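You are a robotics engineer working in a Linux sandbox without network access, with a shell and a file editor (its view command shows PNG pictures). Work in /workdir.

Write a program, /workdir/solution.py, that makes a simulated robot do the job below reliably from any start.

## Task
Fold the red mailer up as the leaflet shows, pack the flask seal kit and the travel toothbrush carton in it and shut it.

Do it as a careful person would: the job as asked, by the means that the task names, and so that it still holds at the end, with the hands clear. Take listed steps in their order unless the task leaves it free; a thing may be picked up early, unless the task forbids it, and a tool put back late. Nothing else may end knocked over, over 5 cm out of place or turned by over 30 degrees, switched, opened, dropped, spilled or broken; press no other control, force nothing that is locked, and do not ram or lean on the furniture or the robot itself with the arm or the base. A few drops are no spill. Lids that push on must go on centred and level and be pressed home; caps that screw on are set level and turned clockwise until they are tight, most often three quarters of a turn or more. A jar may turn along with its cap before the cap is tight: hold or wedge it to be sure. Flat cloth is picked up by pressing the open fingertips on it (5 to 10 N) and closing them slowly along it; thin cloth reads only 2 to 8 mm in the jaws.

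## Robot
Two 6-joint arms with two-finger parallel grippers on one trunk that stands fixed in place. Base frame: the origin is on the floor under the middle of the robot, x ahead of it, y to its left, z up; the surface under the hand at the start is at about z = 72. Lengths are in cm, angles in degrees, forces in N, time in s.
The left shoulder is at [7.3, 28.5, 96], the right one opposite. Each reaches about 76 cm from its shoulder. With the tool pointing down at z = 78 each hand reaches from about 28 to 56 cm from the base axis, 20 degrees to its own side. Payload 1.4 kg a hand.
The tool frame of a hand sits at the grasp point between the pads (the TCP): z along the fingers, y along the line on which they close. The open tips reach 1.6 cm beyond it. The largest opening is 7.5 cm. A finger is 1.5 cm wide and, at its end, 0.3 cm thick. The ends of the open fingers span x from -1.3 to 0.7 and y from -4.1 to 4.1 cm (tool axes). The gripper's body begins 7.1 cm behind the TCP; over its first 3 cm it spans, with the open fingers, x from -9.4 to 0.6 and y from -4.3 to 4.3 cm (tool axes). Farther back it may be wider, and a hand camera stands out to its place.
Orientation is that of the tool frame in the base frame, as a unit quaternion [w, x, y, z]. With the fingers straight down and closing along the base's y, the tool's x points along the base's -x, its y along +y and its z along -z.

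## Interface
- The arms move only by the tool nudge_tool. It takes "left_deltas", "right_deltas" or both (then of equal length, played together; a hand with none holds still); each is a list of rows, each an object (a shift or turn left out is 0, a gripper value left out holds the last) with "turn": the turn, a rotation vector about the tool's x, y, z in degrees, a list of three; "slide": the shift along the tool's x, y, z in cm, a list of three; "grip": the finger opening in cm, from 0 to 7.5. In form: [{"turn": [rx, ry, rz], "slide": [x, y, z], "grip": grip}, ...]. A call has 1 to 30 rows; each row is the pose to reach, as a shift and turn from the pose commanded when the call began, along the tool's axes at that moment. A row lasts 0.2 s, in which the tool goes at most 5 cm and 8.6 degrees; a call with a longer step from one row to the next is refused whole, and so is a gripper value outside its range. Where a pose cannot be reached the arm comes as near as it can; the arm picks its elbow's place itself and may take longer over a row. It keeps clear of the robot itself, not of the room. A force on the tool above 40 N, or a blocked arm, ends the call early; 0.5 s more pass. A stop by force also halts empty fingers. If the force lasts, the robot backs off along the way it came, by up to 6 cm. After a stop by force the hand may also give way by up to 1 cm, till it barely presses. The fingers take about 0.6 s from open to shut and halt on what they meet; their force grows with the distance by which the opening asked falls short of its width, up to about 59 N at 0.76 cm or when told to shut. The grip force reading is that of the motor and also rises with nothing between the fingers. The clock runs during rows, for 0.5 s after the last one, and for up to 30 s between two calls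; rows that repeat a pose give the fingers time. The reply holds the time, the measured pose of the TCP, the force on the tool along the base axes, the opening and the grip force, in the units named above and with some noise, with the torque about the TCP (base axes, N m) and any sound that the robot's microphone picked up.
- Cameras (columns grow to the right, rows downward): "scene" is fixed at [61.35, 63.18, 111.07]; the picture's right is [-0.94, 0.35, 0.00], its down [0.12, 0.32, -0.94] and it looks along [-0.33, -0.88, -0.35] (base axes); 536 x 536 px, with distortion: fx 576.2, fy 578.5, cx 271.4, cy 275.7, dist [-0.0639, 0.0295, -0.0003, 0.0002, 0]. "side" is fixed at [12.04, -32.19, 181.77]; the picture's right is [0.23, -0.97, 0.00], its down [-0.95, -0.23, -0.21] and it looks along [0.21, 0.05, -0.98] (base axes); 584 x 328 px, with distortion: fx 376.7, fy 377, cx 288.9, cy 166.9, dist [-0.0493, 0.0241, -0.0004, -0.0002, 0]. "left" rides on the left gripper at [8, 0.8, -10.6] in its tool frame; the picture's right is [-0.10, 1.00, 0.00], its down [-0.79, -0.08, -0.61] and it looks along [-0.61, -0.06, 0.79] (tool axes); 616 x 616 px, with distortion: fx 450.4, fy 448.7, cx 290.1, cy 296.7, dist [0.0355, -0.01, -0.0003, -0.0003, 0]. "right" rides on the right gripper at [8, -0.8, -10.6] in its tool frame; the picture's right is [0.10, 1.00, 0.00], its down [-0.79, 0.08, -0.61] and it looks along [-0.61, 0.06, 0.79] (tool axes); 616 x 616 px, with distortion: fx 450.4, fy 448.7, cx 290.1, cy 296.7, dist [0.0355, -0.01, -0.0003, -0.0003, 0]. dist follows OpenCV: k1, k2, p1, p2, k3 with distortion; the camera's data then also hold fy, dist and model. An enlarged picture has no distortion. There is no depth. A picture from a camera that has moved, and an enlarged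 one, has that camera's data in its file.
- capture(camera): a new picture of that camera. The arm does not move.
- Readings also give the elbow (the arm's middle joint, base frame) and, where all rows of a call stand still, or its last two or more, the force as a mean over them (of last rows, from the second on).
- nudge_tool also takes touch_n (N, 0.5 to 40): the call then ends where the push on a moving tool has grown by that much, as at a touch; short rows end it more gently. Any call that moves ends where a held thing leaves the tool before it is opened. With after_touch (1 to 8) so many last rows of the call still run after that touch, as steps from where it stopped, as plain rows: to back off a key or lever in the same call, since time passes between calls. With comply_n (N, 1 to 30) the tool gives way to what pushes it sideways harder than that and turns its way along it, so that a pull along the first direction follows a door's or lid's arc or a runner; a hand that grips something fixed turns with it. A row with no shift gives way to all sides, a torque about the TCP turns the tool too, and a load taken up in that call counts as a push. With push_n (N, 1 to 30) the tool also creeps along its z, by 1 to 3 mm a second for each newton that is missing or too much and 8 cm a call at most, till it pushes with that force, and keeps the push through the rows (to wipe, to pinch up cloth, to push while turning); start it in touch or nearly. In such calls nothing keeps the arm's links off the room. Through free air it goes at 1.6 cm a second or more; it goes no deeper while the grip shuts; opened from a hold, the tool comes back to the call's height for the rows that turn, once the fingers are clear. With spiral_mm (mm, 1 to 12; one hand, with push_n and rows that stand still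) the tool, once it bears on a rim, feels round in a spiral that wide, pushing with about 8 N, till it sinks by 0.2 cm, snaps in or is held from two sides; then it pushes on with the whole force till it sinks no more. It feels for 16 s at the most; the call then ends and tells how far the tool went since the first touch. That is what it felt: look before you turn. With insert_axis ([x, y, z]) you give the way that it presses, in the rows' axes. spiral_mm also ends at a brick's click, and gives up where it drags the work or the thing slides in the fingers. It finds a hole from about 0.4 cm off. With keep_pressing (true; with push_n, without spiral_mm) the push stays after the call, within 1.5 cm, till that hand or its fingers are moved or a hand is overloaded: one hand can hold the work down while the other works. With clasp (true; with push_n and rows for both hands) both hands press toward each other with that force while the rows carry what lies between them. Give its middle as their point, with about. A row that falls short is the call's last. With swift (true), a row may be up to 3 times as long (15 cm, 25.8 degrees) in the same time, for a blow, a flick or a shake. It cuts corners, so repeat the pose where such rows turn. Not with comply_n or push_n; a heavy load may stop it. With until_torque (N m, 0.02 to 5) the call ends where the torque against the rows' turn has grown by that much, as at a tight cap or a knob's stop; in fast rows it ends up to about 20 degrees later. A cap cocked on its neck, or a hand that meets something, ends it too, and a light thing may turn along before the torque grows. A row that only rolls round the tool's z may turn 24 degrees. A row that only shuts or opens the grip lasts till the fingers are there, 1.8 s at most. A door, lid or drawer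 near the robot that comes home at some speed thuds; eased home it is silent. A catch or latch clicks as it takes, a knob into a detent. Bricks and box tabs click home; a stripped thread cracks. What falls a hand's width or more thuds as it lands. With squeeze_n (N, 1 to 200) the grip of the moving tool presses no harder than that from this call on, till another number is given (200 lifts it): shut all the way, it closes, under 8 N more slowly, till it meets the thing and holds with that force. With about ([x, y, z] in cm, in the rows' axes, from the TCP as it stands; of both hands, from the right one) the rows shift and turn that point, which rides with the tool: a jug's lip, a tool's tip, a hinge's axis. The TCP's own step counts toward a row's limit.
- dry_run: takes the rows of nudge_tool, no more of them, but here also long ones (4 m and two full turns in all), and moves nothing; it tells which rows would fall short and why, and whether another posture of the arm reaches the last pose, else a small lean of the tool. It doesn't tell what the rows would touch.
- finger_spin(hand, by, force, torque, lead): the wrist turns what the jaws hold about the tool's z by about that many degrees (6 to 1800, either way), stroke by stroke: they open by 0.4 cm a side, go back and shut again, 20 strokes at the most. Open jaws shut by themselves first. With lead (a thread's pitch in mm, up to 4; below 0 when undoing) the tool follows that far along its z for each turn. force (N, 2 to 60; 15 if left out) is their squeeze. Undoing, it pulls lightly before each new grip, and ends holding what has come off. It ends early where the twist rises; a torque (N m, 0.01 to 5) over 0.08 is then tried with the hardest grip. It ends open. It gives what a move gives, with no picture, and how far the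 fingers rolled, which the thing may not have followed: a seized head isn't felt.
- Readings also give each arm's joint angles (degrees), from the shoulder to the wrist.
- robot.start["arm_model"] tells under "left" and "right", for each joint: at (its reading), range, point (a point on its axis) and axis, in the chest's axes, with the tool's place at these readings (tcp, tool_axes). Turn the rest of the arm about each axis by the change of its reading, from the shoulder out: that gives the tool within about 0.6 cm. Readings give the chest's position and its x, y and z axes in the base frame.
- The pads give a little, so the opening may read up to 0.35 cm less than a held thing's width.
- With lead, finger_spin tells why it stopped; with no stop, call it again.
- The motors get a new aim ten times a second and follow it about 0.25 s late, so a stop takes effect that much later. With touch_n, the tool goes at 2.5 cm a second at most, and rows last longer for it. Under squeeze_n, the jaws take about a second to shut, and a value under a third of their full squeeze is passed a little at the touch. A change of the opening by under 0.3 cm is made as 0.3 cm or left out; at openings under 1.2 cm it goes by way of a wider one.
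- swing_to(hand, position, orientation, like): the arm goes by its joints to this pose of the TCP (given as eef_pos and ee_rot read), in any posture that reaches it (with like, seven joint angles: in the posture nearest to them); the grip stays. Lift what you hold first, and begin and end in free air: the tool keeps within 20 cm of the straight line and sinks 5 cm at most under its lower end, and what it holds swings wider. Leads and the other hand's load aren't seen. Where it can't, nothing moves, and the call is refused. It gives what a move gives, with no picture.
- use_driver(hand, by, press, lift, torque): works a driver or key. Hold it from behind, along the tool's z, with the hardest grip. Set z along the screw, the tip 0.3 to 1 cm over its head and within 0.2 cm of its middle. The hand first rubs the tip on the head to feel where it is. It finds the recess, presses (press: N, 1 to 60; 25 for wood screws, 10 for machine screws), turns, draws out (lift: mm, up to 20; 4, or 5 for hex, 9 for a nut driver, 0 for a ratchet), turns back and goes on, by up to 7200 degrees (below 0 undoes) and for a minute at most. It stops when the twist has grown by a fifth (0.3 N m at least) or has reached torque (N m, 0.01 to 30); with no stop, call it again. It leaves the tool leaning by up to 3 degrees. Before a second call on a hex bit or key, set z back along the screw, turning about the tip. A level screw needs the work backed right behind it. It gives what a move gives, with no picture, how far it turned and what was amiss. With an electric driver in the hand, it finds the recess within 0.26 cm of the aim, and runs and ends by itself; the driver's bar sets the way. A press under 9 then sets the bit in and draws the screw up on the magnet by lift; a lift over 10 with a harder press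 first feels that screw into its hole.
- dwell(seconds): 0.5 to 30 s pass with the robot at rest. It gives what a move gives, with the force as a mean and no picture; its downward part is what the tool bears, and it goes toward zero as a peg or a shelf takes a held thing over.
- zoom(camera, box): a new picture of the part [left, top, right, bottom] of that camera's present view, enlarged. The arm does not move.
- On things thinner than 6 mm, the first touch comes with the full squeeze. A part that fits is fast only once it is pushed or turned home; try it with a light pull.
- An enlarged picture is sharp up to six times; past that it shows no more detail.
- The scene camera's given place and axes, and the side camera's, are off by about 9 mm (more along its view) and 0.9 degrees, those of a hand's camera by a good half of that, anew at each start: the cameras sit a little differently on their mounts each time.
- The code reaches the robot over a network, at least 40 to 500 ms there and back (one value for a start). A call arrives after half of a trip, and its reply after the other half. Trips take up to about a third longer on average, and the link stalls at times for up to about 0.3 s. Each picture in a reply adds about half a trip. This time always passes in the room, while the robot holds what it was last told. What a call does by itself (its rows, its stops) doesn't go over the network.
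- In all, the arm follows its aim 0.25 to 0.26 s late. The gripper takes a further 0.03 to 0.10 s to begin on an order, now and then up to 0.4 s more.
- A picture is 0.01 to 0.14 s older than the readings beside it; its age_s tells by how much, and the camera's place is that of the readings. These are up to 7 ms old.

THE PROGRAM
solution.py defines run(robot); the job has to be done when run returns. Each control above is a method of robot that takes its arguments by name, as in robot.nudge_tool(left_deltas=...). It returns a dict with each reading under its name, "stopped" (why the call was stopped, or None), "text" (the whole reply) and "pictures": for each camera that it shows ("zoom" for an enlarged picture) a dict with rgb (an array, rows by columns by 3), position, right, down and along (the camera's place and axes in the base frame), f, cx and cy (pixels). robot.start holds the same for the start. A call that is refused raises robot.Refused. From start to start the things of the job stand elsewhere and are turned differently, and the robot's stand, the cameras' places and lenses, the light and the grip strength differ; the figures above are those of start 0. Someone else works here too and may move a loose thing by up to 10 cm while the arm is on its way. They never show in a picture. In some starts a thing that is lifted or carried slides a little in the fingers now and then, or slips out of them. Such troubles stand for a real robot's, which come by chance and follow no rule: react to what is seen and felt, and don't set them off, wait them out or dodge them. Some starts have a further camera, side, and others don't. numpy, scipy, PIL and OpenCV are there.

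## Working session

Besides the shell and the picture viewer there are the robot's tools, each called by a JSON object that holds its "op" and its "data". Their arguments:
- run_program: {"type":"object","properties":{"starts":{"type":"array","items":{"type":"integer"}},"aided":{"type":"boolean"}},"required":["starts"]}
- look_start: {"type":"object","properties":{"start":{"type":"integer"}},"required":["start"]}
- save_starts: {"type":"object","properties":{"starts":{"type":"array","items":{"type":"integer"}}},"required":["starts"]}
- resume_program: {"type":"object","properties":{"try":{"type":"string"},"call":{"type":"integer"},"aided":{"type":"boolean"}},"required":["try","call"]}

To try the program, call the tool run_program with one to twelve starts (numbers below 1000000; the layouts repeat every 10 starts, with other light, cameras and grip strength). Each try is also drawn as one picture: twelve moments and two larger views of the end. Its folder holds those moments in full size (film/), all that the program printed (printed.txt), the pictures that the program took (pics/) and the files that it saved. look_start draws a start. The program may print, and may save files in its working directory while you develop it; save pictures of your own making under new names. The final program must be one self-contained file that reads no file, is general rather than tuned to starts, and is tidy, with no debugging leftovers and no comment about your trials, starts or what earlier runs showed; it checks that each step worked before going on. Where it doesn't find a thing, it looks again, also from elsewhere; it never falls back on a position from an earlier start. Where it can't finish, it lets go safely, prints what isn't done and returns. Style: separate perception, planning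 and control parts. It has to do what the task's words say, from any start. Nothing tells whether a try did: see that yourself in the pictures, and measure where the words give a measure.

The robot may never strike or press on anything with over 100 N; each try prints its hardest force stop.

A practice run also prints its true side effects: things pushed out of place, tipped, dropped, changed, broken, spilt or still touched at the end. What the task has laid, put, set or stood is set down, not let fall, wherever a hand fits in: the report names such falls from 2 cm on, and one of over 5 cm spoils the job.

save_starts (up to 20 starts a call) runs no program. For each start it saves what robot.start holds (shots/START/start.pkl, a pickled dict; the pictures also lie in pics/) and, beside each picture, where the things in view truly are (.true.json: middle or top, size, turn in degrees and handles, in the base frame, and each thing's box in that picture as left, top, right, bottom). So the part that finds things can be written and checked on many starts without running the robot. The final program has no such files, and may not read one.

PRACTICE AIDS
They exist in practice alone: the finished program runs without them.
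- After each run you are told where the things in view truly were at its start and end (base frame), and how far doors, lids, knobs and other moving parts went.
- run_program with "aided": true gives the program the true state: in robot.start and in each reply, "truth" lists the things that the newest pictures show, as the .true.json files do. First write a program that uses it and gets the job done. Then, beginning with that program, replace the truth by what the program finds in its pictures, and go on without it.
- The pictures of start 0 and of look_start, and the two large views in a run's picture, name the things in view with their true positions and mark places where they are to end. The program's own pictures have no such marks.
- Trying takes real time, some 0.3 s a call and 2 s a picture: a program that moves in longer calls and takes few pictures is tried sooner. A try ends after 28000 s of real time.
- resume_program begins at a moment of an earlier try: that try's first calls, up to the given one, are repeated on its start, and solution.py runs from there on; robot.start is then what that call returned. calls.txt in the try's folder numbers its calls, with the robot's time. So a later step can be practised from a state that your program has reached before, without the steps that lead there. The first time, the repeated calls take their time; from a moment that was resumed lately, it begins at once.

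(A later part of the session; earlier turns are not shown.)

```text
truly, parts that move: red mailer left front ear turns from 90 (shut) to 0 (open) degrees: -0 at the start, -17.3 to 149.4 on the way, 89.5 at the end; red mailer left outer wall turns from 90 (shut) to 0 (open) degrees: -0 at the start, -0 to 90.4 on the way, 89.6 at the end; red mailer left wall top turns from 90 (shut) to 0 (open) degrees: -0 at the start, -0 to 95.7 on the way, 85.3 at the end; red mailer left inner wall turns from 90 (shut) to 0 (open) degrees: -0 at the start, -0 to 110.9 on the way, 94 at the end; red mailer front wall turns from 90 (shut) to 0 (open) degrees: 0 at the start, 0 to 144.2 on the way, 90.9 at the end; red mailer left back ear turns from 90 (shut) to 0 (open) degrees: 0 at the start, -27.9 to 137.9 on the way, 89.5 at the end; red mailer back wall turns from 90 (shut) to 0 (open) degrees: -0 at the start, -0 to 146.4 on the way, 91.2 at the end; red mailer left lid wing turns from 90 (shut) to 0 (open) degrees: 0 at the start, 0 to 144.9 on the way, 88.3 at the end

start 26: the program ran to its end; ended at 1821 s after 734 calls; force stops 0; side effects: none; picture: runs/085_start26/film.png
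truly, at the start (base frame, cm): red mailer middle [44.7, -3.1, 72.1], turned 180.0 degrees; flask seal kit middle [55.3, 23.2, 72.9], turned 89.0 degrees; red mailer inside top [44.7, -3.5, 72.3], turned 180.0 degrees; travel toothbrush carton middle [39.6, -40.7, 72.9], turned 108.0 degrees; red mailer right lid wing middle [33.7, -19.5, 72.1], turned to 0.0 degrees (shut 90.0, open 0.0); red mailer right back ear middle [33.0, -11.2, 72.1], turned to 0.0 degrees (shut 90.0, open 0.0); red mailer lid middle [44.7, -19.5, 72.1], turned to -0.0 degrees (shut 90.0, open 0.0); red mailer back wall middle [44.7, -11.4, 72.1], turned to -0.0 degrees (shut 90.0, open 0.0); red mailer tuck flap middle [44.7, -27.3, 72.1], turned to -0.0 degrees (shut 90.0, open 0.0); red mailer right outer wall middle [31.7, -3.1, 72.1], turned to -0.0 degrees (shut 90.0, open 0.0); red mailer right wall top middle [28.2, -3.1, 72.1], turned to -0.0 degrees (shut 90.0, open 0.0); red mailer right inner wall middle [24.8, -3.1, 72.1], turned to -0.0 degrees (shut 90.0, open 0.0); red mailer left lid wing middle [55.7, -19.5, 72.1], turned to 0.0 degrees (shut 90.0, open 0.0); red mailer left back ear middle [56.5, -11.3, 72.1], turned to 0.0 degrees (shut 90.0, open 0.0); red mailer right front ear middle [33.0, 5.1, 72.1], turned to -0.0 degrees (shut 90.0, open 0.0); red mailer front wall middle [44.7, 5.2, 72.1], turned to 0.0 degrees (shut 90.0, open 0.0)
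truly, at the end (base frame, cm): red mailer middle [48.5, 3.6, 72.1], turned -81.0 degrees; flask seal kit middle [47.6, 3.0, 73.2], turned -170.0 degrees; red mailer inside top [48.9, 3.6, 72.3], turned -81.0 degrees; travel toothbrush carton middle [46.2, 5.0, 75.0], turned -73.0 degrees; red mailer left wall top middle [47.0, 13.0, 78.5], turned to 84.0 degrees (shut 90.0, open 0.0); red mailer right lid wing middle [49.5, -5.2, 79.4], turned to 88.3 degrees (shut 90.0, open 0.0); red mailer right wall top middle [50.0, -5.8, 78.5], turned to 84.7 degrees (shut 90.0, open 0.0); red mailer left lid wing middle [46.7, 12.2, 79.4], turned to 88.3 degrees (shut 90.0, open 0.0); red mailer left outer wall middle [47.0, 13.3, 75.3], turned to 89.6 degrees (shut 90.0, open 0.0); red mailer right front ear middle [47.2, -6.3, 75.1], turned to 89.5 degrees (shut 90.0, open 0.0); red mailer left back ear middle [49.8, 13.4, 75.1], turned to 89.5 degrees (shut 90.0, open 0.0); red mailer right outer wall middle [50.1, -6.2, 75.3], turned to 89.6 degrees (shut 90.0, open 0.0); red mailer left inner wall middle [47.1, 12.6, 75.5], turned to 95.4 degrees (shut 90.0, open 0.0); red mailer right inner wall middle [50.0, -5.5, 75.4], turned to 94.6 degrees (shut 90.0, open 0.0); red mailer left front ear middle [44.2, 12.5, 75.1], turned to 89.5 degrees (shut 90.0, open 0.0); red mailer right back ear middle [52.8, -5.4, 75.1], turned to 89.5 degrees (shut 90.0, open 0.0)
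truly, parts that move: red mailer right lid wing turns from 90 (shut) to 0 (open) degrees: 0 at the start, 0 to 145.8 on the way, 88.3 at the end; red mailer right back ear turns from 90 (shut) to 0 (open) degrees: 0 at the start, -27.9 to 146.5 on the way, 89.5 at the end; red mailer lid turns from 90 (shut) to 0 (open) degrees: -0 at the start, -22.7 to 87 on the way, 54.2 at the end; red mailer back wall turns from 90 (shut) to 0 (open) degrees: -0 at the start, -0 to 146.7 on the way, 91.2 at the end; red mailer tuck flap turns from 90 (shut) to 0 (open) degrees: -0 at the start, -0 to 110.8 on the way, 52.6 at the end; red mailer right outer wall turns from 90 (shut) to 0 (open) degrees: -0 at the start, -0 to 90.4 on the way, 89.6 at the end; red mailer right wall top turns from 90 (shut) to 0 (open) degrees: -0 at the start, -0 to 89.8 on the way, 84.7 at the end; red mailer right inner wall turns from 90 (shut) to 0 (open) degrees: -0 at the start, -0 to 111 on the way, 94.6 at the end

start 27: the program ran to its end; ended at 2012 s after 740 calls; force stops 0; side effects: none; picture: runs/085_start27/film.png
truly, at the start (base frame, cm): red mailer middle [45.8, -12.2, 72.1], turned -125.0 degrees; flask seal kit middle [41.7, 11.8, 72.9], turned -44.0 degrees; red mailer inside top [46.2, -12.5, 72.3], turned -125.0 degrees; travel toothbrush carton middle [46.1, -41.4, 72.9], turned -32.0 degrees; red mailer front wall middle [39.1, -7.5, 72.1], turned to 0.0 degrees (shut 90.0, open 0.0); red mailer left front ear middle [45.9, 2.1, 72.1], turned to -0.0 degrees (shut 90.0, open 0.0); red mailer right front ear middle [32.4, -17.1, 72.1], turned to -0.0 degrees (shut 90.0, open 0.0); red mailer left outer wall middle [53.3, -1.6, 72.1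], turned to -0.0 degrees (shut 90.0, open 0.0); red mailer right outer wall middle [38.4, -22.9, 72.1], turned to -0.0 degrees (shut 90.0, open 0.0); red mailer left wall top middle [55.3, 1.3, 72.1], turned to -0.0 degrees (shut 90.0, open 0.0); red mailer right wall top middle [36.4, -25.7, 72.1], turned to -0.0 degrees (shut 90.0, open 0.0); red mailer left inner wall middle [57.3, 4.0, 72.1], turned to -0.0 degrees (shut 90.0, open 0.0); red mailer right inner wall middle [34.4, -28.5, 72.1], turned to -0.0 degrees (shut 90.0, open 0.0); red mailer back wall middle [52.7, -17.0, 72.1], turned to -0.0 degrees (shut 90.0, open 0.0); red mailer left back ear middle [59.3, -7.3, 72.1], turned to 0.0 degrees (shut 90.0, open 0.0); red mailer right back ear middle [45.8, -26.5, 72.1], turned to 0.0 degrees (shut 90.0, open 0.0)
truly, at the end (base frame, cm): red mailer middle [47.0, 3.4, 72.1], turned -81.0 degrees; flask seal kit middle [46.3, 3.1, 73.2], turned 11.0 degrees; red mailer inside top [47.4, 3.5, 72.3], turned -81.0 degrees; travel toothbrush carton middle [45.9, 1.1, 75.0], turned 98.0 degrees; red mailer right lid wing middle [48.0, -5.3, 79.4], turned to 88.3 degrees (shut 90.0, open 0.0); red mailer right wall top middle [48.5, -6.0, 78.4], turned to 90.8 degrees (shut 90.0, open 0.0); red mailer left wall top middle [45.5, 12.8, 78.5], turned to 86.0 degrees (shut 90.0, open 0.0); red mailer left lid wing middle [45.2, 12.0, 79.4], turned to 88.3 degrees (shut 90.0, open 0.0); red mailer left outer wall middle [45.4, 13.1, 75.3], turned to 89.6 degrees (shut 90.0, open 0.0); red mailer right front ear middle [45.7, -6.4, 75.1], turned to 89.5 degrees (shut 90.0, open 0.0); red mailer right outer wall middle [48.5, -6.3, 75.3], turned to 89.6 degrees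 (shut 90.0, open 0.0); red mailer left back ear middle [48.3, 13.2, 75.1], turned to 89.5 degrees (shut 90.0, open 0.0); red mailer left inner wall middle [45.5, 12.4, 75.4], turned to 93.3 degrees (shut 90.0, open 0.0); red mailer right inner wall middle [48.4, -5.6, 75.4], turned to 88.5 degrees (shut 90.0, open 0.0); red mailer left front ear middle [42.7, 12.4, 75.1], turned to 89.5 degrees (shut 90.0, open 0.0); red mailer right back ear middle [51.2, -5.5, 75.1], turned to 89.5 degrees (shut 90.0, open 0.0)
truly, parts that move: red mailer front wall turns from 90 (shut) to 0 (open) degrees: 0 at the start, 0 to 144.5 on the way, 90.9 at the end; red mailer left front ear turns from 90 (shut) to 0 (open) degrees: -0 at the start, -18.1 to 172 on the way, 89.5 at the end; red mailer right front ear turns from 90 (shut) to 0 (open) degrees: -0 at the start, -18.1 to 142.2 on the way, 89.5 at the end; red mailer left outer wall turns from 90 (shut) to 0 (open) degrees: -0 at the start, -0 to 90.4 on the way, 89.6 at the end; red mailer right outer wall turns from 90 (shut) to 0 (open) degrees: -0 at the start, -0 to 90.4 on the way, 89.6 at the end; red mailer left wall top turns from 90 (shut) to 0 (open) degrees: -0 at the start, -0 to 97.5 on the way, 86 at the end; red mailer right wall top turns from 90 (shut) to 0 (open) degrees: -0 at the start, -0 to 98.2 on the way, 90.8 at the end; red mailer left inner wall turns from 90 (shut) to 0 (open) degrees: -0 at the start, -0 to 111.2 on the way, 93.3 at the end

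start 28: the program ran to its end; ended at 1856 s after 629 calls; force stops 0; side effects: none; picture: runs/085_start28/film.png
truly, at the start (base frame, cm): red mailer middle [35.9, 4.5, 72.1], turned -110.0 degrees; flask seal kit middle [39.1, 36.9, 72.9], turned 34.0 degrees; red mailer inside top [36.3, 4.4, 72.3], turned -110.0 degrees; travel toothbrush carton middle [41.0, -35.6, 72.9], turned 34.0 degrees; red mailer right outer wall middle [31.5, -7.7, 72.1], turned to -0.0 degrees (shut 90.0, open 0.0); red mailer right wall top middle [30.3, -10.9, 72.1], turned to -0.0 degrees (shut 90.0, open 0.0); red mailer right inner wall middle [29.1, -14.1, 72.1], turned to -0.0 degrees (shut 90.0, open 0.0); red mailer right back ear middle [39.5, -9.3, 72.1], turned to 0.0 degrees (shut 90.0, open 0.0); red mailer right front ear middle [24.2, -3.7, 72.1], turned to -0.0 degrees (shut 90.0, open 0.0); red mailer back wall middle [43.7, 1.7, 72.1], turned to -0.0 degrees (shut 90.0, open 0.0); red mailer front wall middle [28.2, 7.4, 72.1], turned to 0.0 degrees (shut 90.0, open 0.0); red mailer right lid wing middle [47.6, -11.4, 72.1], turned to 0.0 degrees (shut 90.0, open 0.0); red mailer lid middle [51.4, -1.1, 72.1], turned to -0.0 degrees (shut 90.0, open 0.0); red mailer left back ear middle [47.6, 12.8, 72.1], turned to 0.0 degrees (shut 90.0, open 0.0); red mailer left outer wall middle [40.4, 16.8, 72.1], turned to -0.0 degrees (shut 90.0, open 0.0); red mailer left front ear middle [32.3, 18.4, 72.1], turned to -0.0 degrees (shut 90.0, open 0.0)
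truly, at the end (base frame, cm): red mailer middle [41.2, -0.9, 72.1], turned -62.0 degrees; flask seal kit middle [41.3, -0.9, 73.2], turned 26.0 degrees; travel toothbrush carton middle [40.3, -1.1, 75.0], turned 117.0 degrees; red mailer right front ear middle [43.1, -10.6, 75.2], turned to 89.4 degrees (shut 90.0, open 0.0); red mailer left wall top middle [36.7, 7.6, 78.5], turned to 85.2 degrees (shut 90.0, open 0.0); red mailer right wall top middle [45.7, -9.3, 78.5], turned to 84.2 degrees (shut 90.0, open 0.0); red mailer left back ear middle [39.2, 8.9, 75.1], turned to 89.5 degrees (shut 90.0, open 0.0); red mailer left outer wall middle [36.6, 7.8, 75.3], turned to 89.6 degrees (shut 90.0, open 0.0); red mailer left inner wall middle [36.9, 7.2, 75.4], turned to 94.1 degrees (shut 90.0, open 0.0); red mailer left lid wing middle [37.2, 6.9, 75.9], turned to 89.1 degrees (shut 90.0, open 0.0); red mailer right outer wall middle [45.8, -9.6, 75.3], turned to 89.6 degrees (shut 90.0, open 0.0); red mailer right inner wall middle [45.5, -8.9, 75.5], turned to 95.1 degrees (shut 90.0, open 0.0); red mailer right lid wing middle [45.4, -8.5, 75.9], turned to 89.1 degrees (shut 90.0, open 0.0); red mailer left front ear middle [34.2, 6.2, 75.2], turned to 89.4 degrees (shut 90.0, open 0.0); red mailer front wall middle [36.6, -3.3, 75.3], turned to 89.2 degrees (shut 90.0, open 0.0); red mailer tuck flap middle [36.9, -3.2, 75.2], turned to 88.1 degrees (shut 90.0, open 0.0)
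truly, parts that move: red mailer right outer wall turns from 90 (shut) to 0 (open) degrees: -0 at the start, -0 to 90.4 on the way, 89.6 at the end; red mailer right wall top turns from 90 (shut) to 0 (open) degrees: -0 at the start, -0 to 88.8 on the way, 84.2 at the end; red mailer right inner wall turns from 90 (shut) to 0 (open) degrees: -0 at the start, -0 to 111.1 on the way, 95.1 at the end; red mailer right back ear turns from 90 (shut) to 0 (open) degrees: 0 at the start, -27.9 to 142.9 on the way, 89.5 at the end; red mailer right front ear turns from 90 (shut) to 0 (open) degrees: -0 at the start, -17.1 to 139.4 on the way, 89.4 at the end; red mailer back wall turns from 90 (shut) to 0 (open) degrees: -0 at the start, -0 to 147.1 on the way, 91.2 at the end; red mailer front wall turns from 90 (shut) to 0 (open) degrees: 0 at the start, 0 to 144.1 on the way, 89.2 at the end; red mailer right lid wing turns from 90 (shut) to 0 (open) degrees: 0 at the start, 0 to 142.6 on the way, 89.1 at the end

start 29: the program ran to its end; ended at 1976 s after 785 calls; force stops 0; side effects: none; picture: runs/085_start29/film.png
truly, at the start (base frame, cm): red mailer middle [48.8, 11.6, 72.1], turned -146.0 degrees; flask seal kit middle [43.0, 41.6, 72.9], turned -86.0 degrees; red mailer inside top [49.1, 11.2, 72.3], turned -146.0 degrees; travel toothbrush carton middle [32.1, -31.7, 72.9], turned 136.0 degrees; red mailer front wall middle [44.2, 18.4, 72.1], turned to 0.0 degrees (shut 90.0, open 0.0); red mailer right front ear middle [34.5, 11.6, 72.1], turned to -0.0 degrees (shut 90.0, open 0.0); red mailer right inner wall middle [32.4, 0.3, 72.1], turned to -0.0 degrees (shut 90.0, open 0.0); red mailer left front ear middle [53.9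, 24.9, 72.1], turned to -0.0 degrees (shut 90.0, open 0.0); red mailer right wall top middle [35.2, 2.2, 72.1], turned to -0.0 degrees (shut 90.0, open 0.0); red mailer right outer wall middle [38.1, 4.2, 72.1], turned to -0.0 degrees (shut 90.0, open 0.0); red mailer right back ear middle [43.8, -1.8, 72.1], turned to 0.0 degrees (shut 90.0, open 0.0); red mailer left outer wall middle [59.6, 18.9, 72.1], turned to -0.0 degrees (shut 90.0, open 0.0); red mailer right lid wing middle [49.1, -8.2, 72.1], turned to 0.0 degrees (shut 90.0, open 0.0); red mailer left wall top middle [62.4, 20.9, 72.1], turned to -0.0 degrees (shut 90.0, open 0.0); red mailer back wall middle [53.5, 4.7, 72.1], turned to -0.0 degrees (shut 90.0, open 0.0); red mailer left inner wall middle [65.2, 22.8, 72.1], turned to -0.0 degrees (shut 90.0, open 0.0)
truly, at the end (base frame, cm): red mailer middle [48.3, 3.5, 72.1], turned -78.0 degrees; flask seal kit middle [47.5, 2.7, 73.2], turned -166.0 degrees; red mailer inside top [48.7, 3.6, 72.3], turned -78.0 degrees; travel toothbrush carton middle [47.2, 2.8, 75.0], turned -76.0 degrees; red mailer right wall top middle [50.3, -5.8, 78.5], turned to 85.2 degrees (shut 90.0, open 0.0); red mailer right lid wing middle [49.7, -5.0, 79.4], turned to 91.4 degrees (shut 90.0, open 0.0); red mailer left wall top middle [46.4, 12.9, 78.5], turned to 85.3 degrees (shut 90.0, open 0.0); red mailer left lid wing middle [46.2, 12.0, 79.4], turned to 88.6 degrees (shut 90.0, open 0.0); red mailer right front ear middle [47.5, -6.3, 75.1], turned to 89.5 degrees (shut 90.0, open 0.0); red mailer right outer wall middle [50.3, -6.1, 75.3], turned to 89.6 degrees (shut 90.0, open 0.0); red mailer right inner wall middle [50.2, -5.4, 75.4], turned to 94.1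 degrees (shut 90.0, open 0.0); red mailer left back ear middle [49.1, 13.4, 75.1], turned to 89.5 degrees (shut 90.0, open 0.0); red mailer left outer wall middle [46.3, 13.2, 75.3], turned to 89.6 degrees (shut 90.0, open 0.0); red mailer left inner wall middle [46.4, 12.5, 75.4], turned to 94.1 degrees (shut 90.0, open 0.0); red mailer right back ear middle [53.0, -5.2, 75.1], turned to 89.5 degrees (shut 90.0, open 0.0); red mailer left front ear middle [43.6, 12.3, 75.1], turned to 89.5 degrees (shut 90.0, open 0.0)
truly, parts that move: red mailer front wall turns from 90 (shut) to 0 (open) degrees: 0 at the start, 0 to 145.2 on the way, 90.9 at the end; red mailer right front ear turns from 90 (shut) to 0 (open) degrees: -0 at the start, -19.9 to 142.2 on the way, 89.5 at the end; red mailer right inner wall turns from 90 (shut) to 0 (open) degrees: -0 at the start, -0 to 110.2 on the way, 94.1 at the end; red mailer left front ear turns from 90 (shut) to 0 (open) degrees: -0 at the start, -19.9 to 159.1 on the way, 89.5 at the end; red mailer right wall top turns from 90 (shut) to 0 (open) degrees: -0 at the start, -0 to 98.2 on the way, 85.2 at the end; red mailer right outer wall turns from 90 (shut) to 0 (open) degrees: -0 at the start, -0 to 90.4 on the way, 89.6 at the end; red mailer right back ear turns from 90 (shut) to 0 (open) degrees: 0 at the start, -27.5 to 150.1 on the way, 89.5 at the end; red mailer left outer wall turns from 90 (shut) to 0 (open) degrees: -0 at the start, -0 to 90.5 on the way, 89.6 at the end
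```

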